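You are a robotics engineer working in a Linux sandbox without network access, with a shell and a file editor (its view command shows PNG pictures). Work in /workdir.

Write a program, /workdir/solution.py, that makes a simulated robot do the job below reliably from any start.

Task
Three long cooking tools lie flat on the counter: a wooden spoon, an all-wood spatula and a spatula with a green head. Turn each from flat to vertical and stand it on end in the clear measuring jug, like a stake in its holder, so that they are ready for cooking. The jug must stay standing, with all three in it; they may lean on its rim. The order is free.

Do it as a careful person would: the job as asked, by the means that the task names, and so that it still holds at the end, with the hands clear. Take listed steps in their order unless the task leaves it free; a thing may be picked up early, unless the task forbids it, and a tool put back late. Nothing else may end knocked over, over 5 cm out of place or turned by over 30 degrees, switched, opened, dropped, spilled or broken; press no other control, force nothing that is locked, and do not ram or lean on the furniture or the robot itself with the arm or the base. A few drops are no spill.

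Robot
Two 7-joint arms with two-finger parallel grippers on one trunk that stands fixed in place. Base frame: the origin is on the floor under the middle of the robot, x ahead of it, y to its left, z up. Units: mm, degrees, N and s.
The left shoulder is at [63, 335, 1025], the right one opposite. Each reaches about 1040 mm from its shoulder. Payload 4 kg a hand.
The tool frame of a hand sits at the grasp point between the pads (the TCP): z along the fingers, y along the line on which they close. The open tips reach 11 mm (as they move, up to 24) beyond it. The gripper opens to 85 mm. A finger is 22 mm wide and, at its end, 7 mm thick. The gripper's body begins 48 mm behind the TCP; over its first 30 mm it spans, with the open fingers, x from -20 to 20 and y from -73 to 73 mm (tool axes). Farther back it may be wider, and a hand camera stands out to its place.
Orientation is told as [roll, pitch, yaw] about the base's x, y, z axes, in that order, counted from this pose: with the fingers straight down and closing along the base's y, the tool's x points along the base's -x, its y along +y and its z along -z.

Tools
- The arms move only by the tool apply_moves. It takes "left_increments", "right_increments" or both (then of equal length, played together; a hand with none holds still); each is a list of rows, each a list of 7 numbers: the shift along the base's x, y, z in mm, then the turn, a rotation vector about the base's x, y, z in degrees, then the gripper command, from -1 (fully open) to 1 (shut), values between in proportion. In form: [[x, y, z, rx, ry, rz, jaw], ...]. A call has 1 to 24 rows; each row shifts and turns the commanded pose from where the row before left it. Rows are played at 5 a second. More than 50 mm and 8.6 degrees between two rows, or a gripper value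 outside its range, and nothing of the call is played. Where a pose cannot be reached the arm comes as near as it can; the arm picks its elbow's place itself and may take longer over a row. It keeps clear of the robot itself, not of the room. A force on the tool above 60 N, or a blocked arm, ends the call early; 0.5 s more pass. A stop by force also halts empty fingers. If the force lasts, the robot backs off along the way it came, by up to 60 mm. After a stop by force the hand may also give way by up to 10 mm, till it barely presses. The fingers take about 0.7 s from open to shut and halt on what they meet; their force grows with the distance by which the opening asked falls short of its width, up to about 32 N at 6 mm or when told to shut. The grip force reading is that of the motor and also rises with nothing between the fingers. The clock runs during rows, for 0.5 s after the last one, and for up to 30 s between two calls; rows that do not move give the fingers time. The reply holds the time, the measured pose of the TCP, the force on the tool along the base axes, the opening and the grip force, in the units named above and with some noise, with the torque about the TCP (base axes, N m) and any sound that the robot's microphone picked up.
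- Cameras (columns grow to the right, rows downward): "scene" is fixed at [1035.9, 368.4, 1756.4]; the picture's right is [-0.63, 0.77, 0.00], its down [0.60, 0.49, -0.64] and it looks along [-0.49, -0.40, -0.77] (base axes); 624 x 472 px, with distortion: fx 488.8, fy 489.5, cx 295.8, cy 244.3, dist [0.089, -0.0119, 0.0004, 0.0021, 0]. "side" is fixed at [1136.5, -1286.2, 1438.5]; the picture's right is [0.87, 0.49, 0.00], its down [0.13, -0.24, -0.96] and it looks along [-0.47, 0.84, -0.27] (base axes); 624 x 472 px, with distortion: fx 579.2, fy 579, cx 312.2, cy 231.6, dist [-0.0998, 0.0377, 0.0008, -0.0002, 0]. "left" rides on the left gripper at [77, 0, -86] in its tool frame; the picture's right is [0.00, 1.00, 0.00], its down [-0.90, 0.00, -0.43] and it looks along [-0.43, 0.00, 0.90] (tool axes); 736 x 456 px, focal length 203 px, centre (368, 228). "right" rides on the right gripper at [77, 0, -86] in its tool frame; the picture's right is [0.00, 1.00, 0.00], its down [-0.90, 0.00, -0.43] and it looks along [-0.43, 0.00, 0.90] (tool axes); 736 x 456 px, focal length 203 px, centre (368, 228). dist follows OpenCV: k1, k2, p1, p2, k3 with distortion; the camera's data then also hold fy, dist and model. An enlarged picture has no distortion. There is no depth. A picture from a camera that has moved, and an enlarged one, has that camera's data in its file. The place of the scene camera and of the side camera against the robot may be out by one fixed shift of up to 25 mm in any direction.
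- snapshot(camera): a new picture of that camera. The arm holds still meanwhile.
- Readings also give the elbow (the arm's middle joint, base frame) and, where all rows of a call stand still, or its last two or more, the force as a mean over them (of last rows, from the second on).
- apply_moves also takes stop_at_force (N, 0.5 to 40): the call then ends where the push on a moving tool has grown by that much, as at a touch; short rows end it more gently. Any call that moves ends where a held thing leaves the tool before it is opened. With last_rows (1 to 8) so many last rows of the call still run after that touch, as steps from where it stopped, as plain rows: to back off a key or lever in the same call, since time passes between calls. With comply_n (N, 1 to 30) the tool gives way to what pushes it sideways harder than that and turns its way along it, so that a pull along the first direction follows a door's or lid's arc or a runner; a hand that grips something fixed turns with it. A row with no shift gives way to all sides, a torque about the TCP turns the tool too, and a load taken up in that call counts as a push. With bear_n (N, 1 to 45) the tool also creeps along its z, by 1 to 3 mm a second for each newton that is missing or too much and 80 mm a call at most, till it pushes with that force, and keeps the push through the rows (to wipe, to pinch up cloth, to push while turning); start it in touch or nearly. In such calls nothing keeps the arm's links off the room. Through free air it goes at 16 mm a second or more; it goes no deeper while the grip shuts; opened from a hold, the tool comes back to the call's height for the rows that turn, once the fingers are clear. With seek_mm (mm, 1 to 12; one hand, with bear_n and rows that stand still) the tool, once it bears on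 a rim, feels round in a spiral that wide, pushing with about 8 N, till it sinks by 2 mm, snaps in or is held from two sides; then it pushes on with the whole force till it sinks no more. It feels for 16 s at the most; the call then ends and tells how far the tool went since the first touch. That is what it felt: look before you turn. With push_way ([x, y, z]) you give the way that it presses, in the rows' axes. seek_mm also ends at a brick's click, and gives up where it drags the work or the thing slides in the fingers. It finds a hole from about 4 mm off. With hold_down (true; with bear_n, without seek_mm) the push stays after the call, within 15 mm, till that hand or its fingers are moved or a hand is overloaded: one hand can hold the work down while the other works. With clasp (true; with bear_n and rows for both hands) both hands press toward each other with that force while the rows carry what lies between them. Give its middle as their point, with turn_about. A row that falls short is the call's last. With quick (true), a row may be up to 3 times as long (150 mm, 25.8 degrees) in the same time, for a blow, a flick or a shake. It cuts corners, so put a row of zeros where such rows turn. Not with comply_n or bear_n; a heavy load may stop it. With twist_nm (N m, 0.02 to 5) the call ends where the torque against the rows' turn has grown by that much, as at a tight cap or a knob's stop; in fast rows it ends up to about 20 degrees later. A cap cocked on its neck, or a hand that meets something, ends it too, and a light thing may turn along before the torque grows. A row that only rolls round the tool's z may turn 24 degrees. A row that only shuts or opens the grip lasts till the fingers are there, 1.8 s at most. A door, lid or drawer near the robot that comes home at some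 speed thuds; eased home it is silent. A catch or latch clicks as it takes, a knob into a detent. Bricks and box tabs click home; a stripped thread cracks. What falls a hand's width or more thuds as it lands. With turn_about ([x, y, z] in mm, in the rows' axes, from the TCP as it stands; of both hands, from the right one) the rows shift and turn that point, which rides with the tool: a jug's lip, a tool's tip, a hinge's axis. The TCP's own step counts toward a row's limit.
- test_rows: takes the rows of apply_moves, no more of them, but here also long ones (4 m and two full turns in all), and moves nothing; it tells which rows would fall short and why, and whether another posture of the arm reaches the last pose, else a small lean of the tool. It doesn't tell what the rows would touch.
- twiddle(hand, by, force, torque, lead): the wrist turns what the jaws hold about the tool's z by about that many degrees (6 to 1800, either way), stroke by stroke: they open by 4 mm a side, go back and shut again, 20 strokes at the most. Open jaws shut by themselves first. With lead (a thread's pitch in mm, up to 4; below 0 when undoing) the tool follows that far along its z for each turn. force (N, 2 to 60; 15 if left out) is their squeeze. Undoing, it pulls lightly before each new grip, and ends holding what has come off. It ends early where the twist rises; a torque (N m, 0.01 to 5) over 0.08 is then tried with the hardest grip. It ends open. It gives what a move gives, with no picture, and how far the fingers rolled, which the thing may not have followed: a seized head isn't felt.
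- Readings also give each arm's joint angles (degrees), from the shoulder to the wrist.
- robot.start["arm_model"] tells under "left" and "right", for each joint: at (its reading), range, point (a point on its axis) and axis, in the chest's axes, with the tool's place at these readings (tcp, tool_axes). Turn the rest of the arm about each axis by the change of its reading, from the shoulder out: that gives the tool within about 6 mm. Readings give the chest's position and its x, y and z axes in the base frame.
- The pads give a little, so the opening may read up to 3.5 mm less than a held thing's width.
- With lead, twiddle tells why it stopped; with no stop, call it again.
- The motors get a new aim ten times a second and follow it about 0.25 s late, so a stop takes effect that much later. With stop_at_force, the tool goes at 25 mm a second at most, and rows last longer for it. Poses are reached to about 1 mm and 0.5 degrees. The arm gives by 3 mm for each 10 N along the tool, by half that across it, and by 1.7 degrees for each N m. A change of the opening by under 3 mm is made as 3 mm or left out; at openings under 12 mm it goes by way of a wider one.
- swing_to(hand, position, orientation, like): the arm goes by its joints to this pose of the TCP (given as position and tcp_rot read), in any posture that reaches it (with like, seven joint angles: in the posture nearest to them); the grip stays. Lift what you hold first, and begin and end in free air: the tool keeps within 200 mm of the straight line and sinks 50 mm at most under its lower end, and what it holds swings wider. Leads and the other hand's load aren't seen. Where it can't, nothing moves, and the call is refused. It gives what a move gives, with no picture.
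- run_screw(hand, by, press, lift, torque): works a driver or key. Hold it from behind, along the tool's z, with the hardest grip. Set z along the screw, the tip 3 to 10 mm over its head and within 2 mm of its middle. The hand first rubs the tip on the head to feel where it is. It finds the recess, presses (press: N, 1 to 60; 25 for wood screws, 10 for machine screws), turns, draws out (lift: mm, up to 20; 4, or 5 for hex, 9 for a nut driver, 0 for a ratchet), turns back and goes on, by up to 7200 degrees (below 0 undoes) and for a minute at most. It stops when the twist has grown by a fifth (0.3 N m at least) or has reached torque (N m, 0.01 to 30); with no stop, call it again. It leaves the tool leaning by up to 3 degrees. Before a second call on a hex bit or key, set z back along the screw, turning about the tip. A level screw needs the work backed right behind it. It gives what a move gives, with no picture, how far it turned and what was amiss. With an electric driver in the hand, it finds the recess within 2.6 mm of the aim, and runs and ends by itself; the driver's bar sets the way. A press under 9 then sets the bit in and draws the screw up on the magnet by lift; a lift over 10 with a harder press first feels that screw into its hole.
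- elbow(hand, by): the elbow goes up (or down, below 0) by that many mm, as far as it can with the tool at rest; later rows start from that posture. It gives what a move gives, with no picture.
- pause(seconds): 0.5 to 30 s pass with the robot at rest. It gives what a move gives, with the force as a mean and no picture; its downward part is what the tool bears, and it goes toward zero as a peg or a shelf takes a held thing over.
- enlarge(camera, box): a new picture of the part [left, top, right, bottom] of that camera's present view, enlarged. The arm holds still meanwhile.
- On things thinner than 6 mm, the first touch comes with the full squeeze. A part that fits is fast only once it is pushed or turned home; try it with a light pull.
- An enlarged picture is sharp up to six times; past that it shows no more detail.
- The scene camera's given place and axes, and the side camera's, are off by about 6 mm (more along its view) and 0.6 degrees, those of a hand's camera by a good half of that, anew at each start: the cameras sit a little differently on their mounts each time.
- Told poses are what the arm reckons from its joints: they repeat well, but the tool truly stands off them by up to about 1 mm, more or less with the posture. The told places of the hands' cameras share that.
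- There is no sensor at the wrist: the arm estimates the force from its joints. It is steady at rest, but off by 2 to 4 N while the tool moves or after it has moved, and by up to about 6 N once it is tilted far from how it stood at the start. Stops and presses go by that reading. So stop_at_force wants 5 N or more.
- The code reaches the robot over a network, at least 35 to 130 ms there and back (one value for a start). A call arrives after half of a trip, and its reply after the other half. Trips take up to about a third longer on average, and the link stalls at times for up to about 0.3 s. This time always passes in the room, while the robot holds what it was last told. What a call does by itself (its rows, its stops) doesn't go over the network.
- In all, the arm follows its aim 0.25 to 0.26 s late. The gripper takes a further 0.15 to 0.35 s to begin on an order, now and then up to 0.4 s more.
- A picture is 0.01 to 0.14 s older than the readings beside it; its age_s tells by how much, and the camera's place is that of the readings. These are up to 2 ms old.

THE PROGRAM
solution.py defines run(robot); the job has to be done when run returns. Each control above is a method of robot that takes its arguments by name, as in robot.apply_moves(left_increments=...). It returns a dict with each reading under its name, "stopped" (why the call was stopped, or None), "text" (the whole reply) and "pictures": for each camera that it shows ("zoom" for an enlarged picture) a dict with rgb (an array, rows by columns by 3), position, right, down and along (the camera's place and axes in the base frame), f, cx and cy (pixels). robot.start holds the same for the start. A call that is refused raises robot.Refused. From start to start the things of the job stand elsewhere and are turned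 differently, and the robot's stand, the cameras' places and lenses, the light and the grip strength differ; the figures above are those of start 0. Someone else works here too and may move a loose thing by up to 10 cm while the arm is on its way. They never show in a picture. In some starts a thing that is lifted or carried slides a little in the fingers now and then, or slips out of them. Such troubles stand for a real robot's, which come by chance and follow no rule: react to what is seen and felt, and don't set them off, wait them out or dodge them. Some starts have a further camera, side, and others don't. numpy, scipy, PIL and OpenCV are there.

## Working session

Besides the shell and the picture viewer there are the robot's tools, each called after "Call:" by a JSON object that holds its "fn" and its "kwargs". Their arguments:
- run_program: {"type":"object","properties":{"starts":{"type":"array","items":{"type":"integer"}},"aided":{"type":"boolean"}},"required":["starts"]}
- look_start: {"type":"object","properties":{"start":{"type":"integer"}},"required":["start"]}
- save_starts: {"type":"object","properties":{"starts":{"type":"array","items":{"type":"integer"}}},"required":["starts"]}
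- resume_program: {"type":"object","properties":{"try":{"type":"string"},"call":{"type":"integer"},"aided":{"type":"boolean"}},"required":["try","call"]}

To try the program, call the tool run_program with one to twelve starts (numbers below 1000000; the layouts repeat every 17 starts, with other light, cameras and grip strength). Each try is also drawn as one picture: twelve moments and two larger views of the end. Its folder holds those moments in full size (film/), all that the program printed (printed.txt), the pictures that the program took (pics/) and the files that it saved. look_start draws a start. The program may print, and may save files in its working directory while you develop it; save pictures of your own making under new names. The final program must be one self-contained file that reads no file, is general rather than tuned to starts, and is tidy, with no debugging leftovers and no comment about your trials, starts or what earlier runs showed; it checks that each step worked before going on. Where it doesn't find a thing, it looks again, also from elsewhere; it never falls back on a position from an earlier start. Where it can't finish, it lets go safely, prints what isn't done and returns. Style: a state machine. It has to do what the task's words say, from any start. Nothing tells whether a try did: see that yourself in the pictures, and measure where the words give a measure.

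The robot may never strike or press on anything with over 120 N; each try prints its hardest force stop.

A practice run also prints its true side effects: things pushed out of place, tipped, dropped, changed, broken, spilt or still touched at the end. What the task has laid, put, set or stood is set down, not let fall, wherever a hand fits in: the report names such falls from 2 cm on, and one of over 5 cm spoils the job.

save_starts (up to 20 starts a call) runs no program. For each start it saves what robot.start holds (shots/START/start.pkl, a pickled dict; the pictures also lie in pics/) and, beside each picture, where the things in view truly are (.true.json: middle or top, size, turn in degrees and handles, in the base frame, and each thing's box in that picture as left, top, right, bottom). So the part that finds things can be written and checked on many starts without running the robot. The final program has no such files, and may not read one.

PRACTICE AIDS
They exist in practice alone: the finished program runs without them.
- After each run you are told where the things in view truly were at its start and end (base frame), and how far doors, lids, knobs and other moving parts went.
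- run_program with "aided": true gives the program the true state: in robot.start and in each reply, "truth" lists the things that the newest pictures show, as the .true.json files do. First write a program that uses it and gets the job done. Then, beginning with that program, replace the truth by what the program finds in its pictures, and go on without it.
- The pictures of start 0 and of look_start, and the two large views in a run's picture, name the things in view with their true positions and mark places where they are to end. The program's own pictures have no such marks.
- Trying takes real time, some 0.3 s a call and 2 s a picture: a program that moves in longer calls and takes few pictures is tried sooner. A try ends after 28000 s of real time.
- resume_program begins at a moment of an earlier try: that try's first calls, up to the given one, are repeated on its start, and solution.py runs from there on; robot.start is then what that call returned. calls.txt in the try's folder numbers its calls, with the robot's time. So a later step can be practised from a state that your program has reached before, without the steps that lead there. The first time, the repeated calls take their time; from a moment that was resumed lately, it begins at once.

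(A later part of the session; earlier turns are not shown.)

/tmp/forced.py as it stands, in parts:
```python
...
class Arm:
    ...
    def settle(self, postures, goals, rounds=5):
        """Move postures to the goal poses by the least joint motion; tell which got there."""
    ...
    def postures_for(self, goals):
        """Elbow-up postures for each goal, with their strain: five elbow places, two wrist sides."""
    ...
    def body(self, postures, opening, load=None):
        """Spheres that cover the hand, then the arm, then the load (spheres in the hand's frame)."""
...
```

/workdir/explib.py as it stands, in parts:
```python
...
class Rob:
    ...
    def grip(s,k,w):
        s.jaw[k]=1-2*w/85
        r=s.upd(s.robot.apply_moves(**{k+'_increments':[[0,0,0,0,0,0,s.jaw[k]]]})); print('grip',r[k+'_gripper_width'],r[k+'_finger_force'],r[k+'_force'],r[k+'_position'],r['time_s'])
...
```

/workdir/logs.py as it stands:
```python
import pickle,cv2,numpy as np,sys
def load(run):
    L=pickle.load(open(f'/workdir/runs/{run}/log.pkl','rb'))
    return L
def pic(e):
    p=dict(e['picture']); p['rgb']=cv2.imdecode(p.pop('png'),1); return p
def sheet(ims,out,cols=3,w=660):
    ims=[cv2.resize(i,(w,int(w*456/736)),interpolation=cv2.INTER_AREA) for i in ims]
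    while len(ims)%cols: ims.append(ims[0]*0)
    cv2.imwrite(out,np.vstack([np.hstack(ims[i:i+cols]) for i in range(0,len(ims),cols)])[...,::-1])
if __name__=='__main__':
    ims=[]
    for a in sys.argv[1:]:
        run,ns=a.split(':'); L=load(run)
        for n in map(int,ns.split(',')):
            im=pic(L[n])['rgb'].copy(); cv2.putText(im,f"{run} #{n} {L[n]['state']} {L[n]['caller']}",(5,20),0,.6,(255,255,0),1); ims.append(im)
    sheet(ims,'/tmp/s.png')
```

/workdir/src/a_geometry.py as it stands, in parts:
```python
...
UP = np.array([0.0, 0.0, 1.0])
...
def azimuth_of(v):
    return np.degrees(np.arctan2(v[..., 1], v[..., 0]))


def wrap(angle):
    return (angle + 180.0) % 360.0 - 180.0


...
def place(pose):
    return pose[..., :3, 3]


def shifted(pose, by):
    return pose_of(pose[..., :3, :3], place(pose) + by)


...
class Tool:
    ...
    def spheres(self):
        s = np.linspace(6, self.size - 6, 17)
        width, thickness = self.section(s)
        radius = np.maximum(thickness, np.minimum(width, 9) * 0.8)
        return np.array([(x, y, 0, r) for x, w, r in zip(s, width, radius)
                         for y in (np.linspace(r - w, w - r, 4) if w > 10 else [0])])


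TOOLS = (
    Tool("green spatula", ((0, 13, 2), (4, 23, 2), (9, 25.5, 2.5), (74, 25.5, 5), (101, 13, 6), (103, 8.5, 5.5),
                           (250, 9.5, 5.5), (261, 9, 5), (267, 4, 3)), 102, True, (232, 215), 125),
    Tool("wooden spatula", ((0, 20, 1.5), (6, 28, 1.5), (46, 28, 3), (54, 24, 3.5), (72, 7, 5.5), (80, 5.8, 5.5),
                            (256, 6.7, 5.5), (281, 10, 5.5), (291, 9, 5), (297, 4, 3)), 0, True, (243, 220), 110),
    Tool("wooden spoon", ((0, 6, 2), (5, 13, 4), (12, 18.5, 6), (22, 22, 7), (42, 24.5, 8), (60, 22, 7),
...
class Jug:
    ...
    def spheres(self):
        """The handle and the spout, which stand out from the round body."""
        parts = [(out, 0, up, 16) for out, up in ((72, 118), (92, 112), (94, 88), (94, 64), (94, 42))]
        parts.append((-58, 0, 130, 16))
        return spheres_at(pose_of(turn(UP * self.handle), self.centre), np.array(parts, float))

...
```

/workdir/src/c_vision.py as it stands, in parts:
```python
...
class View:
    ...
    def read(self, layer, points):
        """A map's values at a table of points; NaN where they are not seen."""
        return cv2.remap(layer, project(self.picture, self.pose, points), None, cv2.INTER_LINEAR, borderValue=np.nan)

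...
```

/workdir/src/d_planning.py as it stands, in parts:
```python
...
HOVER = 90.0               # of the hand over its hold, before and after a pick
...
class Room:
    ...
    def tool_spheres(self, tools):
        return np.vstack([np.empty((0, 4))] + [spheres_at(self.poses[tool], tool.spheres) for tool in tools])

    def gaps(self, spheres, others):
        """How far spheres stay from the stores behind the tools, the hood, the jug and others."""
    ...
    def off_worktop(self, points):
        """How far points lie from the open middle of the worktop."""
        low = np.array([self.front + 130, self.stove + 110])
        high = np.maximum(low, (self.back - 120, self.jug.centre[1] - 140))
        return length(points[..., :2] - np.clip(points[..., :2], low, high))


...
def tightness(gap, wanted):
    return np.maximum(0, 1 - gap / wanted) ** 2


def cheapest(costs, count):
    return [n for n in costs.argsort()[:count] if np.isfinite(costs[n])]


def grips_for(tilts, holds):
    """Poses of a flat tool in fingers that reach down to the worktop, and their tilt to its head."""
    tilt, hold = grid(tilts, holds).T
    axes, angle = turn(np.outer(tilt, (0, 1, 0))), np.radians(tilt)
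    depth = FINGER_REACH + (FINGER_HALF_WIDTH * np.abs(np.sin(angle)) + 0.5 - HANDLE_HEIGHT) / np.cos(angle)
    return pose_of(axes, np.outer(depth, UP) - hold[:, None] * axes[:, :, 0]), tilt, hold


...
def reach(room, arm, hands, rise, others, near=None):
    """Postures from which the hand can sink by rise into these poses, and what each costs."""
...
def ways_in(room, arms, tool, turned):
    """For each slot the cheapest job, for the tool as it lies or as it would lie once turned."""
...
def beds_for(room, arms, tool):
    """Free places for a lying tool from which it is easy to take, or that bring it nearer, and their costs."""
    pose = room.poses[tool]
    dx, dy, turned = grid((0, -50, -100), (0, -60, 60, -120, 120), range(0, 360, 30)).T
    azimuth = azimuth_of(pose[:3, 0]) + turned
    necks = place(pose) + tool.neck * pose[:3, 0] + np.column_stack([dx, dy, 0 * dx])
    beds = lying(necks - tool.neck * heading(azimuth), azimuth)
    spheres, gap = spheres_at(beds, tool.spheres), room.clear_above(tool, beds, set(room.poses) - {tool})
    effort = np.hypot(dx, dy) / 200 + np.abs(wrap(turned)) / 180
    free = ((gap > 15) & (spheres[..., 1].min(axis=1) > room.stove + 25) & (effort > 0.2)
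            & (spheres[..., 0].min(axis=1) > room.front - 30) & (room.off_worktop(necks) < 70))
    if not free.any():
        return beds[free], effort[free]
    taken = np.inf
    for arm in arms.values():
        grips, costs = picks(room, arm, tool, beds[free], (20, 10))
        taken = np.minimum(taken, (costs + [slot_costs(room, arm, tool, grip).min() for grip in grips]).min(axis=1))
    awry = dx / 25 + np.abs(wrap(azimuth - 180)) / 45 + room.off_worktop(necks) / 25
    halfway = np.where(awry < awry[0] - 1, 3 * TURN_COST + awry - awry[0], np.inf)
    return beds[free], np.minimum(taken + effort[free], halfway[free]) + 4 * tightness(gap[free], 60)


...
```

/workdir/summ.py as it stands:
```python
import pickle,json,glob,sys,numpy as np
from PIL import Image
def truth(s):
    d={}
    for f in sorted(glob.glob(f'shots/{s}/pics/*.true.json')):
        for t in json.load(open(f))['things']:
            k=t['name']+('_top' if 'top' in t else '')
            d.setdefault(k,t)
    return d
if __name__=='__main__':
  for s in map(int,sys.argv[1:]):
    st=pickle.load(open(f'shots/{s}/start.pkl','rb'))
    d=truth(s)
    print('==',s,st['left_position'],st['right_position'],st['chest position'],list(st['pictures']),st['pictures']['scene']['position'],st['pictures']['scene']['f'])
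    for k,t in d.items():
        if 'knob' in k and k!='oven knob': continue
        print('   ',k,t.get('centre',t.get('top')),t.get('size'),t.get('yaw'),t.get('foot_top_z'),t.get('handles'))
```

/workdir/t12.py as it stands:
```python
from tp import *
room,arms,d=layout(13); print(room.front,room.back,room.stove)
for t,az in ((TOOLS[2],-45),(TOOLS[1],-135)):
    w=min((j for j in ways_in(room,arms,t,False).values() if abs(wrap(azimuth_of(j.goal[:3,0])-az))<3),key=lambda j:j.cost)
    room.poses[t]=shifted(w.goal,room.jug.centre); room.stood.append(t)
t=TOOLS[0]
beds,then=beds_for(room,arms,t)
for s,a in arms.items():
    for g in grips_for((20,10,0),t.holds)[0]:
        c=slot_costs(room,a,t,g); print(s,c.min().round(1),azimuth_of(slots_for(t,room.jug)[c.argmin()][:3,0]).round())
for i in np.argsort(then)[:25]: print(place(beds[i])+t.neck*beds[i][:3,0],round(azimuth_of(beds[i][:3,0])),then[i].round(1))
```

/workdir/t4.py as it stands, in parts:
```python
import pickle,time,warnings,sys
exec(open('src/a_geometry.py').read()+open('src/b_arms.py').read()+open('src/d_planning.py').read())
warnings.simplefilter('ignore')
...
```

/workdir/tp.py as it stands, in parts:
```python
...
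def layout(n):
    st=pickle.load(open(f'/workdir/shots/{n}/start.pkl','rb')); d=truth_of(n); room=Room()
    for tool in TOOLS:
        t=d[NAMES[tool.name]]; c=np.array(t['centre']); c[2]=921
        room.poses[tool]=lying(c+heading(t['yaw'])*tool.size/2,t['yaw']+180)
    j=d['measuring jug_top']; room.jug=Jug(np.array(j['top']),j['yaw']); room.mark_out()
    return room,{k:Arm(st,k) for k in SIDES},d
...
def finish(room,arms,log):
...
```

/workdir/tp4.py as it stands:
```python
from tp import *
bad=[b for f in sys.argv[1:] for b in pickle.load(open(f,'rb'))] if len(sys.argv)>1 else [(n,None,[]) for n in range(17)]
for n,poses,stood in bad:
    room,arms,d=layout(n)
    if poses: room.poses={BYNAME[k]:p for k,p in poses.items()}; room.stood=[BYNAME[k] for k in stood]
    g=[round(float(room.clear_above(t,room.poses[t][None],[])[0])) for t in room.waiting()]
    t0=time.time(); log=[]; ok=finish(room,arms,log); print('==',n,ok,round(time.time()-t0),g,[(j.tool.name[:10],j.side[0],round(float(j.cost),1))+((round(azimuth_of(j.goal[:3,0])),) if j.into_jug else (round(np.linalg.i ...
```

View /tmp/s.png

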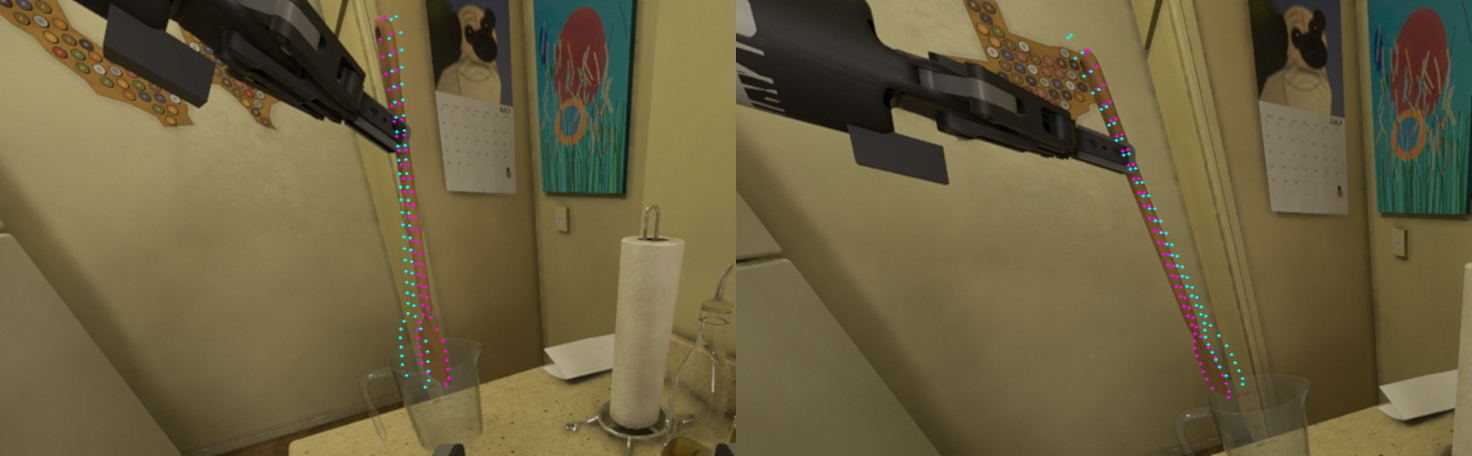

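```bash
cd /workdir; cat >> t12.py <<'E'
print('----')
pose=room.poses[t]; others=room.tool_spheres(room.stood)
level, tilt, hold = grips_for(range(-50, 51, 10), np.linspace(t.neck - 12, t.size - 15, 7))
level = np.concatenate([level, np.diag([-1.0, -1.0, 1.0, 1.0]) @ level]); tilt=np.tile(tilt,2); hold=np.tile(hold,2)
good=np.argsort(then)[:16]
for s,a in arms.items():
    P,c=reach(room,a,pose@np.linalg.inv(level),HOVER,others)
    for g in cheapest(c+(tilt/50)**2+(hold-t.neck)/50,10):
        hands=beds[good]@np.linalg.inv(level[g])
        print(s,g>=77,tilt[g],hold[g],c[g].round(1),P[g].round(),reach(room,a,hands,HOVER,others,P[g])[1][[4,5,8,14]],a.postures_for(hands)[1].min(1)[[4,5,8,14]])
E
python t12.py | sed -n '/----/,$p'
```

```text
----
left False -20.0 113.0 0.0 [ 28.  46.  -0.  44.   9.  73. -25.] [inf inf inf inf] [inf inf inf inf]
left True -20.0 113.0 0.1 [ 28.  46.  -0.  44.   9.  73. 155.] [inf inf inf inf] [inf inf inf inf]
left False -30.0 113.0 0.0 [ 29.  38.  -2.  63.  18.  53. -34.] [inf inf inf inf] [inf inf inf inf]
left True -30.0 113.0 0.0 [ 29.  38.  -2.  63.  18.  53. 146.] [inf inf inf inf] [inf inf inf inf]
left False -20.0 136.16666666666666 0.0 [ 27.  50.  -0.  34.   8.  77. -23.] [inf inf inf inf] [inf inf inf inf]
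left False -40.0 113.0 0.1 [ 27.  33.  -9.  77.  38.  39. -52.] [inf inf inf inf] [inf inf inf inf]
left True -20.0 136.16666666666666 0.1 [ 27.  50.  -0.  34.   8.  77. 157.] [inf inf inf inf] [inf inf inf inf]
left False -30.0 136.16666666666666 0.0 [ 28.  41.  -2.  57.  17.  56. -31.] [inf inf inf inf] [inf inf inf inf]
left True -30.0 136.16666666666666 0.0 [ 28.  41.  -2.  57.  17.  56. 149.] [inf inf inf inf] [inf inf inf inf]
left False -40.0 136.16666666666666 0.1 [ 27.  36.  -7.  72.  35.  40. -48.] [inf inf inf inf] [inf inf inf inf]
right True -30.0 113.0 0.0 [ 37.  47.  -2.  46.  23.  66. 133.] [inf inf inf inf] [inf inf 1.2 inf]
right False -30.0 113.0 0.0 [ 37.  47.  -2.  46.  23.  66. -47.] [inf inf inf inf] [inf inf 1.2 inf]
right False -20.0 113.0 0.2 [ 34.  57.  -0.  20.  12.  87. -37.] [inf inf inf inf] [inf 2.  0.2 inf]
right True -20.0 113.0 0.2 [ 34.  57.  -0.  20.  12.  87. 143.] [inf inf inf inf] [inf 2.  0.2 inf]
right False -40.0 113.0 0.1 [ 38.  41.  -4.  62.  39.  53. -63.] [inf inf inf inf] [inf inf inf inf]
right True -30.0 136.16666666666666 0.0 [ 36.  50.  -2.  39.  22.  68. 136.] [inf inf inf inf] [inf 1.7 0.4 inf]
right False -30.0 136.16666666666666 0.0 [ 36.  50.  -2.  39.  22.  68. -44.] [inf inf inf inf] [inf 1.7 0.4 inf]
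right False -40.0 136.16666666666666 0.1 [ 37.  44.  -4.  57.  37.  54. -59.] [inf inf inf inf] [inf inf 1.6 inf]
right False -30.0 159.33333333333334 0.0 [ 34.  54.  -1.  30.  20.  72. -41.] [inf inf inf inf] [inf 0.8 0.1 inf]
right True -30.0 159.33333333333334 0.0 [ 34.  54.  -1.  30.  20.  72. 139.] [inf inf inf inf] [inf 0.8 0.1 inf]
```

```bash
cd /workdir; cat >> t12.py <<'E'
print('====')
a=arms['right']
for g in np.where((tilt>=-30)&(tilt<=-20)&(hold<170))[0][:6]:
    hands=beds[good[[5,8]]]@np.linalg.inv(level[g]); P,S=a.postures_for(hands); P=P[[0,1],S.argmin(1)]
    print(tilt[g],hold[g],P.round(),[a.settle(P,shifted(hands,UP*r))[1] for r in (30,50,70,90)],room.gaps(a.body(P,40),others).min(1))
E
python t12.py | sed -n '/====/,$p'
```

```text
====
-30.0 113.0 [[ 12.  75.  -0.  -0. -31. 110.  95.]
 [  7.  68.   0.  17. -29. 104. 104.]] [array([False,  True]), array([False, False]), array([False, False]), array([False, False])] [154.3 153.3]
-30.0 136.16666666666666 [[ 13.  70.   0.  12. -30. 103.  97.]
 [  9.  65.   0.  24. -29. 100. 105.]] [array([False,  True]), array([False,  True]), array([False, False]), array([False, False])] [150.6 163.4]
-30.0 159.33333333333334 [[ 15.  68.   0.  18. -30.  99.  97.]
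 [ 10.  63.   0.  28. -29.  97. 104.]] [array([ True,  True]), array([False,  True]), array([False,  True]), array([False, False])] [138.7 173.6]
-20.0 113.0 [[ 18.  68.  25.  12. -44. 104.  99.]
 [ 11.  63.   0.  25. -19.  97. 103.]] [array([False,  True]), array([False,  True]), array([False, False]), array([False, False])] [149.  176.6]
-20.0 136.16666666666666 [[ 18.  66.   0.  16. -20. 100.  95.]
 [ 13.  61.   0.  29. -20.  95. 102.]] [array([False,  True]), array([False,  True]), array([False,  True]), array([False, False])] [137.3 186.8]
-20.0 159.33333333333334 [[ 20.  65.   0.  19. -20.  98.  94.]
 [ 15.  59.   0.  32. -20.  93. 101.]] [array([ True,  True]), array([False,  True]), array([False,  True]), array([False, False])] [123.9 175.3]
```

```bash
cd /workdir; python - <<'E'
p='src/d_planning.py'; s=open(p).read()
s=s.replace('''    effort = np.hypot(dx, dy) / 200 + np.abs(wrap(turned)) / 180
    free = ((gap > 15) & (spheres[..., 1].min(axis=1) > room.stove + 25) & (effort > 0.2)
            & (spheres[..., 0].min(axis=1) > room.front - 30) & (room.off_worktop(necks) < 70))
''','''    effort, off = np.hypot(dx, dy) / 200 + np.abs(wrap(turned)) / 180, room.off_worktop(necks)
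    free = ((gap > 15) & (spheres[..., 1].min(axis=1) > room.stove + 25) & (effort > 0.2)
            & (spheres[..., 0].min(axis=1) > room.front - 30) & (off < 115))
''')
s=s.replace('''np.abs(wrap(azimuth - 180)) / 45 + room.off_worktop(necks) / 25
''','''np.abs(wrap(azimuth - 180)) / 45 + off / 25
''')
s=s.replace('''    return beds[free], np.minimum(taken + effort[free], halfway[free]) + 4 * tightness(gap[free], 60)
''','''    risk = 4 * tightness(gap, 60) + (off / 80) ** 2
    return beds[free], np.minimum(taken + effort[free], halfway[free]) + risk[free]
''')
open(p,'w').write(s)
E
(python tp4.py > /tmp/a.txt & python tp4.py /tmp/bad0.pkl bad_a.pkl > /tmp/b.txt; wait); cat /tmp/a.txt /tmp/b.txt | sed 's/wooden //g; s/green spat/green/g' | grep -E "^== (6|9|13|15) |False"; python t12.py | sed -n '14,22p'
```

```text
== 6 True 9 [62, 67, 25] [('green', 'l', 0.2, 15), ('spa', 'r', 0.2, -120), ('spo', 'r', 2.7, 96, -10, -72), ('spo', 'r', 0.6, 120)]
== 9 True 6 [40, 64, 24] [('green', 'l', 0.1, 30), ('spo', 'r', 0.8, -75), ('spa', 'r', 3.2, 94, -10, 85), ('spa', 'l', 1.4, 165)]
== 13 True 8 [91, 54, 23] [('spa', 'l', 2.6, 15), ('spo', 'r', 0.9, -90), ('green', 'l', 3.4, 101, -30, -94), ('green', 'r', 1.4, 180)]
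== 15 True 11 [51, 24, 54] [('green', 'r', 2.3, 109, -10, 109), ('green', 'l', 0.5, 15), ('spa', 'r', 4.5, -120), ('spo', 'r', 1.9, 120)]
== 6 True 3 [26] [('spo', 'r', 3.3, 96, -10, -72), ('spo', 'r', 0.9, 105)]
== 13 True 11 [91, -25, 23] [('green', 'l', 4.7, 105, -20, -94), ('green', 'r', 3.2, 45), ('spa', 'r', 0.5, 180), ('spo', 'r', 1.0, -75)]
== 13 True 2 [83] [('green', 'r', 5.1, 199, 140, -124), ('green', 'r', 0.9, 180)]
== 13 True 3 [5] [('green', 'l', 6.2, 143, -40, -94), ('green', 'r', 1.5, 180)]
== 15 True 9 [17, 24, 54] [('spa', 'r', 5.0, 30), ('spo', 'r', 1.9, 135), ('green', 'l', 6.5, 264, 30, 139), ('green', 'r', 0.3, -105)]
[729.5  34.6 921. ] 176 3.0
[729.5  34.6 921. ] 146 3.3
[729.5  34.6 921. ] -154 3.4
[729.5 -25.4 921. ] 176 3.4
[729.5 -25.4 921. ] 116 3.8
[729.5 -25.4 921. ] 146 4.3
[679.5 -25.4 921. ] 116 4.3
[729.5 -25.4 921. ] -154 4.7
[679.5  34.6 921. ] 116 4.8
```

```bash
cd /workdir; cat > t14.py <<'E'
from tp import *
import vlib
def show(log): return [(j.tool.name[:10],j.side[0],round(float(j.cost),1))+((round(azimuth_of(j.goal[:3,0])),) if j.into_jug else (round(np.linalg.inv(j.grip)[0,3]),round(np.degrees(np.arctan2(-j.grip[2,0],j.grip[0,0]))),round(azimuth_of(j.goal[:3,0])),(place(j.goal)+j.tool.neck*j.goal[:3,0])[:2].round().tolist())) for j in log]
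room,arms,d=layout(13)
for t,az in ((TOOLS[2],-45),(TOOLS[1],-135)):
    w=min((j for j in ways_in(room,arms,t,False).values() if abs(wrap(azimuth_of(j.goal[:3,0])-az))<3),key=lambda j:j.cost)
    room.poses[t]=shifted(w.goal,room.jug.centre); room.stood.append(t)
log=[]; finish(room,arms,log); print(show(log))
room,arms,d=layout(13)
w=ways_in(room,arms,TOOLS[2],False); print(sorted({(round(azimuth_of(j.goal[:3,0])),j.side[0]) for j in w.values() if j.cost<3}))
E
python t14.py
```

```text
[('green spat', 'r', 6.4, 105, -20, 86, [630.0, -25.0]), ('green spat', 'l', 2.7, 105)]
[(-165, 'r'), (-150, 'r'), (-135, 'r'), (-120, 'r'), (-105, 'r'), (-90, 'r'), (-75, 'r'), (-60, 'r'), (-45, 'r'), (-30, 'r'), (105, 'r'), (120, 'r'), (135, 'r'), (150, 'r'), (165, 'r'), (180, 'r')]
```

```bash
cd /workdir; ls; wc -l src/*; cat build.sh; cat src/d_planning.py
```

```text
__pycache__
bad_a.pkl
build.sh
cmpq.py
dev.py
exp1.py
exp2.py
exp3.py
explib.py
feat.py
kin.py
logs.py
mock.py
pics
runs
sheet.py
shots
solution.py
src
src_013
src_old
start0
summ.py
t1.py
t10.py
t11.py
t12.py
t13.py
t14.py
t2.py
t3.py
t4.py
t5.py
t6.py
t7.py
t8.py
t9.py
tc.py
tdisp.py
tf.py
th.py
tj.py
tl.py
tm.py
tp.py
tp2.py
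tp3.py
tp4.py
trel.py
ts.py
tt.py
tune.py
vlib.py
x_log.py
x_probe.py
x_truth.py
  192 src/a_geometry.py
  107 src/b_arms.py
  254 src/c_vision.py
  343 src/d_planning.py
  105 src/e_body.py
  335 src/f_machine.py
 1336 total
#!/bin/bash
cd /workdir
case "$1" in
 truth) cat src/*.py x_truth.py x_log.py > solution.py;;
 log) cat src/*.py x_log.py > solution.py;;
 *) cat src/*.py > solution.py;;
esac
python -m py_compile solution.py && wc -l solution.py


# ------------------------------------------------------------------------------------ planning

TILTS = (30, 20, 10, 0, -10, -20, -28)      # of the fingers towards the head of a lying tool
SIDE_TILTS = (0, 12, -12)                   # across it, where they cannot get at it otherwise
PICK_OPENING = 40.0
HOVER = 90.0               # of the hand over its hold, before and after a pick
RISE = JUG_DEPTH + 25.0
TURN_COST = 5.0            # of first laying a tool round, in the measure of an arm's strain


class Room:
    """Where the things are, as last seen. Until they are seen, the whole worktop counts as taken."""

    def __init__(self):
        self.jug, self.poses = None, {}
        self.stood, self.unsure = [], []        # the tools in the jug, and which of them were not seen last
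        self.turned, self.failed, self.blocked = [], [], []
        self.front, self.back, self.stove = None, 570.0, 0.0

    def mark_out(self):
        """Trust the worktop as far as the things reached that lay on it at first; to the back, at any time."""
        ends = np.vstack([carry_points(self.poses[tool], tool.ends) for tool in self.waiting()])
        if self.front is None:
            self.front, self.stove = ends[:, 0].min(), ends[:, 1].min() - 40
        self.back = max(self.back, ends[:, 0].max() + 25, self.jug.centre[0] + JUG_RIM_RADIUS + 25)

    def put_jug(self, jug):
        """Take a new place for the jug; what stands in it goes along."""
        for tool in self.stood:
            self.poses[tool] = shifted(self.poses[tool], jug.centre - self.jug.centre)
        self.jug = jug

    def put_tools(self, flat, upright):
        """Take the tools as they were found. One that stood in the jug and is seen nowhere may be hidden there."""
        hidden = {tool: pose for tool, pose in self.standing().items() if tool not in {**flat, **upright}}
        self.poses, self.stood, self.unsure = {**flat, **upright, **hidden}, [*upright, *hidden], [*hidden]

    def standing(self):
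        return {tool: self.poses[tool] for tool in self.stood}

    def waiting(self):
        return [tool for tool in TOOLS if tool in self.poses and tool not in self.stood]

    def misgiving(self, tool, side, grips):
        """An added cost for grips like those with which this hand has failed."""
        return sum(0.5 + np.exp(-length(place(grips) - place(job.grip)) / 20)
                   for job in self.failed if (job.tool, job.side) == (tool, side))

    def tool_spheres(self, tools):
        return np.vstack([np.empty((0, 4))] + [spheres_at(self.poses[tool], tool.spheres) for tool in tools])

    def gaps(self, spheres, others):
        """How far spheres stay from the stores behind the tools, the hood, the jug and others."""
        x, y, z, radius = np.moveaxis(spheres, -1, 0)
        solid = np.minimum(outside(self.back - x, z - COUNTER - 345), outside(620 - x, COUNTER + 640 - z))
        if self.jug:
            wall = np.interp(z, (JUG_FLOOR, JUG_RIM), (JUG_BASE_RADIUS, JUG_RIM_RADIUS))
            beside = np.hypot(x - self.jug.centre[0], y - self.jug.centre[1]) - wall
            solid = np.minimum(solid, outside(beside, z - JUG_RIM))
            others = np.vstack([self.jug.spheres, others])
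        return np.minimum(solid - radius, gap_between(spheres, np.vstack([HEAD_POST, others])))

    def clear_above(self, tool, poses, others):
        """How far a tool stays from the jug, the stores and other tools as it rises from these lying poses."""
        column = np.hstack([spheres_at(shifted(poses, UP * z), tool.spheres) for z in np.linspace(0, HOVER, 4)])
        return self.gaps(column, self.tool_spheres(others)).min(axis=1)

    def height(self, spheres):
        """How far spheres stay over the tools that lie on the worktop and over the stove."""
        _, y, z, radius = np.moveaxis(spheres, -1, 0)
        return z - radius - COUNTER - np.where(y - radius < self.stove, 32, 16)

    def off_worktop(self, points):
        """How far points lie from the open middle of the worktop."""
        low = np.array([self.front + 130, self.stove + 110])
        high = np.maximum(low, (self.back - 120, self.jug.centre[1] - 140))
        return length(points[..., :2] - np.clip(points[..., :2], low, high))


@dataclass
class Job:
    """One pick and its goal: a place in the jug (from the middle of its floor) or on the worktop."""
    tool: Tool
    side: str
    grip: np.ndarray       # the tool's pose in the hand
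    goal: np.ndarray
    cost: float
    into_jug: bool = True
    stage: np.ndarray = None    # the posture to which the tool is carried
    bed: np.ndarray = None      # the pose of the hand in which it can lay the tool down

    @property
    def load(self):
        return spheres_at(self.grip, self.tool.spheres)

    def hand_for(self, pose):
        return pose @ np.linalg.inv(self.grip)


def outside(a, b):
    """The distance from a corner of a solid, given those from its two faces; negative within."""
    return np.hypot(np.maximum(a, 0), np.maximum(b, 0)) + np.minimum(np.maximum(a, b), 0)


def tightness(gap, wanted):
    return np.maximum(0, 1 - gap / wanted) ** 2


def cheapest(costs, count):
    return [n for n in costs.argsort()[:count] if np.isfinite(costs[n])]


def grips_for(tilts, holds):
    """Poses of a flat tool in fingers that reach down to the worktop, and their tilt to its head."""
    tilt, hold = grid(tilts, holds).T
    axes, angle = turn(np.outer(tilt, (0, 1, 0))), np.radians(tilt)
    depth = FINGER_REACH + (FINGER_HALF_WIDTH * np.abs(np.sin(angle)) + 0.5 - HANDLE_HEIGHT) / np.cos(angle)
    return pose_of(axes, np.outer(depth, UP) - hold[:, None] * axes[:, :, 0]), tilt, hold


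def slots_for(tool, jug):
    """Poses, from the middle of the jug's floor, in which a tool stands near the wall and leans on the rim."""
    facing, way = grid(range(-90, 121, 15), (0, 180) if tool.flat_end else range(0, 360, 45)).T
    out, outward = 24.0 if tool.flat_end else 15.0, heading(facing + way)
    rim = JUG_RIM_RADIUS - JUG_WALL + 0.8 * spout(facing + way - jug.handle)
    lean = np.degrees(np.arctan2(rim - 7 - out, JUG_DEPTH))
    return standing(out * outward, facing, lean[:, None] * np.cross(UP, outward))


def reach(room, arm, hands, rise, others, near=None):
    """Postures from which the hand can sink by rise into these poses, and what each costs."""
    postures, strain = arm.postures_for(hands)
    if near is not None:
        strain = strain + np.abs(postures - near).max(axis=-1) / 120
    best = np.arange(len(hands)), strain.argmin(axis=1)
    high, reached = arm.settle(postures[best], shifted(hands, UP * rise))
    low = arm.body(postures[best], PICK_OPENING)
    gap = np.hstack([room.gaps(np.hstack([low, arm.body(high, PICK_OPENING)]), others),
                     room.height(low[:, FINGER_SPHERES:])]).min(axis=1)
    upward = np.maximum(hands[:, 2, 2], 0)
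    cost = (strain[best] + arm.strain(high)) / 2 + 5 * tightness(gap, 30) + 15 * upward ** 2
    return high, np.where(reached & (gap > 2) & (upward < 0.4), cost, np.inf)


def picks(room, arm, tool, poses, tilts=TILTS):
    """The grips on the end of a handle, and what each costs for each of these lying poses."""
    grips, tilt, hold = grips_for(tilts, tool.holds)
    others = room.tool_spheres(set(room.poses) - {tool})
    _, cost = reach(room, arm, (poses[:, None] @ np.linalg.inv(grips)).reshape(-1, 4, 4), HOVER, others)
    across = np.maximum(0, -place(poses)[:, 1:2] * np.sign(arm.shoulder[1]))
    return grips, cost.reshape(len(poses), -1) + ((tilt - 20) / 30) ** 2 + (tool.holds[0] - hold) / 30 + across / 150


def sinking(tool, grips, goals):
    """Spheres round a tool at these goals and, with room to spare, round the hand that holds it."""
    hand = hand_spheres(PICK_OPENING) + (0, 0, 0, 10)
    return np.concatenate([spheres_at(goals, tool.spheres), spheres_at(goals @ np.linalg.inv(grips), hand)], axis=1)


def crowding(fixed, moving):
    """For each set of fixed spheres, how much it hinders each set that comes straight down."""
    a, b = fixed.reshape(-1, 4), moving.reshape(-1, 4)
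    gap = np.hypot(cdist(a[:, :2], b[:, :2]), np.maximum(b[:, 2] - a[:, 2:3], 0)) - a[:, 3:] - b[:, 3]
    return 5 * tightness(gap.reshape(fixed.shape[:2] + moving.shape[:2]).min(axis=(1, 3), initial=1e3), 14)


def slot_costs(room, arm, tool, grip):
    """What each slot costs with this grip: more in the spout, where a tool leans far, and where one has stuck."""
    slots = slots_for(tool, room.jug)
    goals, stood = shifted(slots, room.jug.centre), room.tool_spheres(room.stood)
    _, cost = reach(room, arm, goals @ np.linalg.inv(grip), RISE, stood)
    cost += crowding(stood[None], sinking(tool, grip, goals))[0]
    cost += spout(azimuth_of(slots[:, :3, 0]) - room.jug.handle) / 7
    return cost + sum(8 * tightness(length(place(slots) - foot), 30) for foot in room.blocked)


def ways_in(room, arms, tool, turned):
    """For each slot the cheapest job, for the tool as it lies or as it would lie once turned."""
    slots, jobs = slots_for(tool, room.jug), {}
    for side, arm in arms.items():
        if turned:
            grips = grips_for((20, 0), tool.holds[:1])[0]
            costs = TURN_COST * (1 + room.turned.count(tool)) + np.arange(2.0)
        else:
            grips, (costs,) = picks(room, arm, tool, room.poses[tool][None])
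            costs += room.misgiving(tool, side, grips)
        for g in cheapest(costs, 8):
            for n, cost in enumerate(costs[g] + slot_costs(room, arm, tool, grips[g])):
                if cost < (jobs[n].cost if n in jobs else np.inf):
                    jobs[n] = Job(tool, side, grips[g], slots[n], cost)
    return jobs


def best_sequence(room, options):
    """The least cost of one job from each list in turn, with their crowding in the jug, and its first job."""
    total, placed = np.zeros(()), []
    for jobs in options:
        tool, goals = jobs[0].tool, shifted(np.array([job.goal for job in jobs]), room.jug.centre)
        moving = sinking(tool, np.array([job.grip for job in jobs]), goals)
        total = total[..., None] + [job.cost for job in jobs]
        for axis, fixed in enumerate(placed):
            total += np.expand_dims(crowding(fixed, moving), [n for n in range(len(placed)) if n != axis])
        placed.append(spheres_at(goals, tool.spheres))
    return total.min(), options[0][np.unravel_index(total.argmin(), total.shape)[0]]


def next_job(room, arms):
    """The job that begins the cheapest way to get all waiting tools into the jug."""
    waiting = room.waiting()
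    ways = {(tool, turned): ways_in(room, arms, tool, turned) for tool in waiting for turned in (False, True)}
    either = {tool: list({**ways[tool, True], **{n: job for n, job in ways[tool, False].items()
                                                 if job.cost < TURN_COST + 1}}.values()) for tool in waiting}
    turns, ranked = {tool: way_round(room, arms, tool) for tool in waiting}, []
    for rank, (first, *rest) in enumerate(itertools.permutations(waiting)):
        later = [either[tool] for tool in rest if either[tool]]
        if ways[first, False]:
            cost, job = best_sequence(room, [list(ways[first, False].values())] + later)
            ranked.append((cost + 0.25 * rank, job))
        if ways[first, True] and turns[first]:
            cost, _ = best_sequence(room, [list(ways[first, True].values())] + later)
            ranked.append((cost + turns[first].cost - (0 if ways[first, False] else 3), turns[first]))
    if not ranked:
        raise Setback("no tool can be reached")
    return min(ranked, key=lambda entry: entry[0])[1]


def beds_for(room, arms, tool):
    """Free places for a lying tool from which it is easy to take, or that bring it nearer, and their costs."""
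    pose = room.poses[tool]
    dx, dy, turned = grid((0, -50, -100), (0, -60, 60, -120, 120), range(0, 360, 30)).T
    azimuth = azimuth_of(pose[:3, 0]) + turned
    necks = place(pose) + tool.neck * pose[:3, 0] + np.column_stack([dx, dy, 0 * dx])
    beds = lying(necks - tool.neck * heading(azimuth), azimuth)
    spheres, gap = spheres_at(beds, tool.spheres), room.clear_above(tool, beds, set(room.poses) - {tool})
    effort, off = np.hypot(dx, dy) / 200 + np.abs(wrap(turned)) / 180, room.off_worktop(necks)
    free = ((gap > 15) & (spheres[..., 1].min(axis=1) > room.stove + 25) & (effort > 0.2)
            & (spheres[..., 0].min(axis=1) > room.front - 30) & (off < 115))
    if not free.any():
        return beds[free], effort[free]
    taken = np.inf
    for arm in arms.values():
        grips, costs = picks(room, arm, tool, beds[free], (20, 10))
        taken = np.minimum(taken, (costs + [slot_costs(room, arm, tool, grip).min() for grip in grips]).min(axis=1))
    awry = dx / 25 + np.abs(wrap(azimuth - 180)) / 45 + off / 25
    halfway = np.where(awry < awry[0] - 1, 3 * TURN_COST + awry - awry[0], np.inf)
    risk = 4 * tightness(gap, 60) + (off / 80) ** 2
    return beds[free], np.minimum(taken + effort[free], halfway[free]) + risk[free]


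def way_round(room, arms, tool):
    """A job that takes a tool wherever it can be held, by its neck if possible, and lays it better; or None."""
    pose, others = room.poses[tool], room.tool_spheres(set(room.poses) - {tool})
    beds, then = beds_for(room, arms, tool)
    level, tilt, hold = grips_for(range(-50, 51, 10), np.linspace(tool.neck - 12, tool.size - 15, 7))
    level = np.concatenate([level, np.diag([-1.0, -1.0, 1.0, 1.0]) @ level])
    jobs = []
    for arm, roll in itertools.product(arms.values(), SIDE_TILTS) if len(beds) else ():
        grips = level @ pose_of(turn((roll, 0, 0)), UP * abs(roll) / 3)
        postures, costs = reach(room, arm, pose @ np.linalg.inv(grips), HOVER, others)
        costs += np.tile((tilt / 50) ** 2 + (hold - tool.neck) / 50, 2) + abs(roll)
        for g in cheapest(costs, 4 if roll else 12):
            laid = then + reach(room, arm, beds @ np.linalg.inv(grips[g]), HOVER, others, postures[g])[1]
            cost = costs[g] + laid.min() + room.misgiving(tool, arm.side, grips[g])
            jobs.append(Job(tool, arm.side, grips[g], beds[laid.argmin()], cost, into_jug=False))
    return min((job for job in jobs if np.isfinite(job.cost)), key=lambda job: job.cost, default=None)


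def stage_for(room, arm, job, near):
    """A posture that hangs the tool beside the jug, over open worktop, turned as it is to go in."""
    ring = np.vstack([radius * heading(np.arange(0, 360, 20)) for radius in (150, 200)])
    poses = shifted(job.goal, room.jug.centre + ring + UP * RISE)
    stood = room.tool_spheres(room.stood)
    postures, cost = reach(room, arm, job.hand_for(poses), 0, stood, near)
    gap = room.gaps(spheres_at(poses, job.tool.spheres), stood).min(axis=1)
    cost += 5 * tightness(gap, 70) + room.off_worktop(place(poses)) / 40 + length(ring) / 200
    if np.isinf(cost.min()):
        raise Setback("no room beside the jug")
    return postures[cost.argmin()]


def looking(lens, azimuth, pitch):
    """The pose of a hand, camera on top, with its lens at this place and its fingers pitched down."""
    ahead, angle = heading(azimuth), np.radians(pitch)[..., None]
    axes = axes_from(np.sin(angle) * ahead + np.cos(angle) * UP, np.cos(angle) * ahead - np.sin(angle) * UP)
    return pose_of(axes, lens - axes @ LENS)


def post_for(room, arm, posture, targets, facing, busy, screens):
    """A posture, clear of busy spheres, whose camera sees the targets past the screens and askew of facing."""
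    azimuth, away, height, pitch, yaw = grid(range(-100, 101, 15), (290, 350, 420, 500), (1190, 1270, 1350),
                                             (5, 20, 35), (-25, 0, 25)).T
    lens = room.jug.centre * (1, 1, 0) - away[:, None] * heading(azimuth) + np.outer(height, UP)
    hands = looking(lens, azimuth + yaw, pitch)
    rays = targets - lens[:, None]
    x, y, z = np.moveaxis(rays @ hands[:, :3, :3], -1, 0)
    seen = ((x < 0.38 * z) & (x > -0.7 * z) & (np.abs(y) < 1.1 * z)).all(axis=1)
    hands, sight = hands[seen], lens[seen, None, None] + rays[seen, :, None] * np.linspace(0.1, 0.9, 9)[:, None]
    hidden = gap_between(np.concatenate([sight, np.zeros_like(sight[..., :1])], axis=-1), screens).min(axis=2) < 0
    postures, cost = reach(room, arm, hands, 0, room.tool_spheres(room.stood), posture)
    gap = gap_between(arm.body(postures, JAW_OPEN), busy).min(axis=1)
    askew = 90 - np.abs(90 - np.abs(wrap(azimuth - facing)))
    cost += (((askew - 62) / 18) ** 2 + away / 150 + (yaw / 50) ** 2)[seen] + 12 * hidden.mean(axis=1)
    cost += np.where(gap > 15, 8 * tightness(gap, 90), np.inf)
    if np.isinf(cost.min(initial=np.inf)):
        raise Setback("no place to watch from")
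    return postures[cost.argmin()]


def route(room, arm, start, goal, opening, others, load=None):
    """Postures from start to goal that keep clear of everything and keep a load low over the worktop."""
    blend = np.array([np.interp(np.linspace(0, 3, 37), range(4), knot) for knot in np.eye(4)]).T

    def judge(vias):
        knots = np.concatenate([np.tile(start, (len(vias), 1, 1)), vias, np.tile(goal, (len(vias), 1, 1))], axis=1)
        path = blend @ knots
        spheres = arm.body(path.reshape(-1, 7), opening, load).reshape(path.shape[:2] + (-1, 4))
        gap = np.minimum(room.gaps(spheres, others), room.height(spheres)).min(axis=2)
        stride = length(np.diff(path, axis=1) * (1.5, 1.5, 1, 1, 1, 1, 0.6)) / 100
        toll = 1 + 25 * tightness(gap, 50) + np.minimum(arm.strain(path), 8) / 4
        if load is not None:
            middle = spheres[:, :, -len(load):, :3].mean(axis=2)
            toll += (middle[..., 2] - COUNTER) / 150 + room.off_worktop(middle) / 25
        shortfall = np.minimum(gap[0, [0, -1]].min() - 2, 15) - gap.min(axis=1)
        return (stride * toll[:, 1:]).sum(axis=1) + np.maximum(shortfall, 0), shortfall <= 0, gap.min(axis=1)

    straight = np.linspace(start, goal, 4)[1:3]
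    if load is None and judge(straight[None])[2][0] > 45:
        return [goal]
    vias = np.array([arm.settle(straight, shifted(arm.forward(straight)[0], (back, 0, up)))[0]
                     for back, up in grid((0, -100), (0, 80, 160, 260))])
    chance = np.random.default_rng(0)
    for spread in np.geomspace(18, 2, 14):
        vias = np.clip(vias, arm.limits[:, 0] + 12, arm.limits[:, 1] - 12)
        cost, clear, _ = judge(vias)
        best = cost.argsort()[:6]
        found = [*vias[best[0]], goal] if clear[best[0]] else None
        parents = np.vstack([vias[best], vias[best].mean(axis=0)[None]])
        vias = np.vstack([parents, np.repeat(parents, 5, axis=0) + chance.normal(0, spread, (35, 2, 7))])
    if found is None:
        raise Setback("no free way for the arm")
    return found
```

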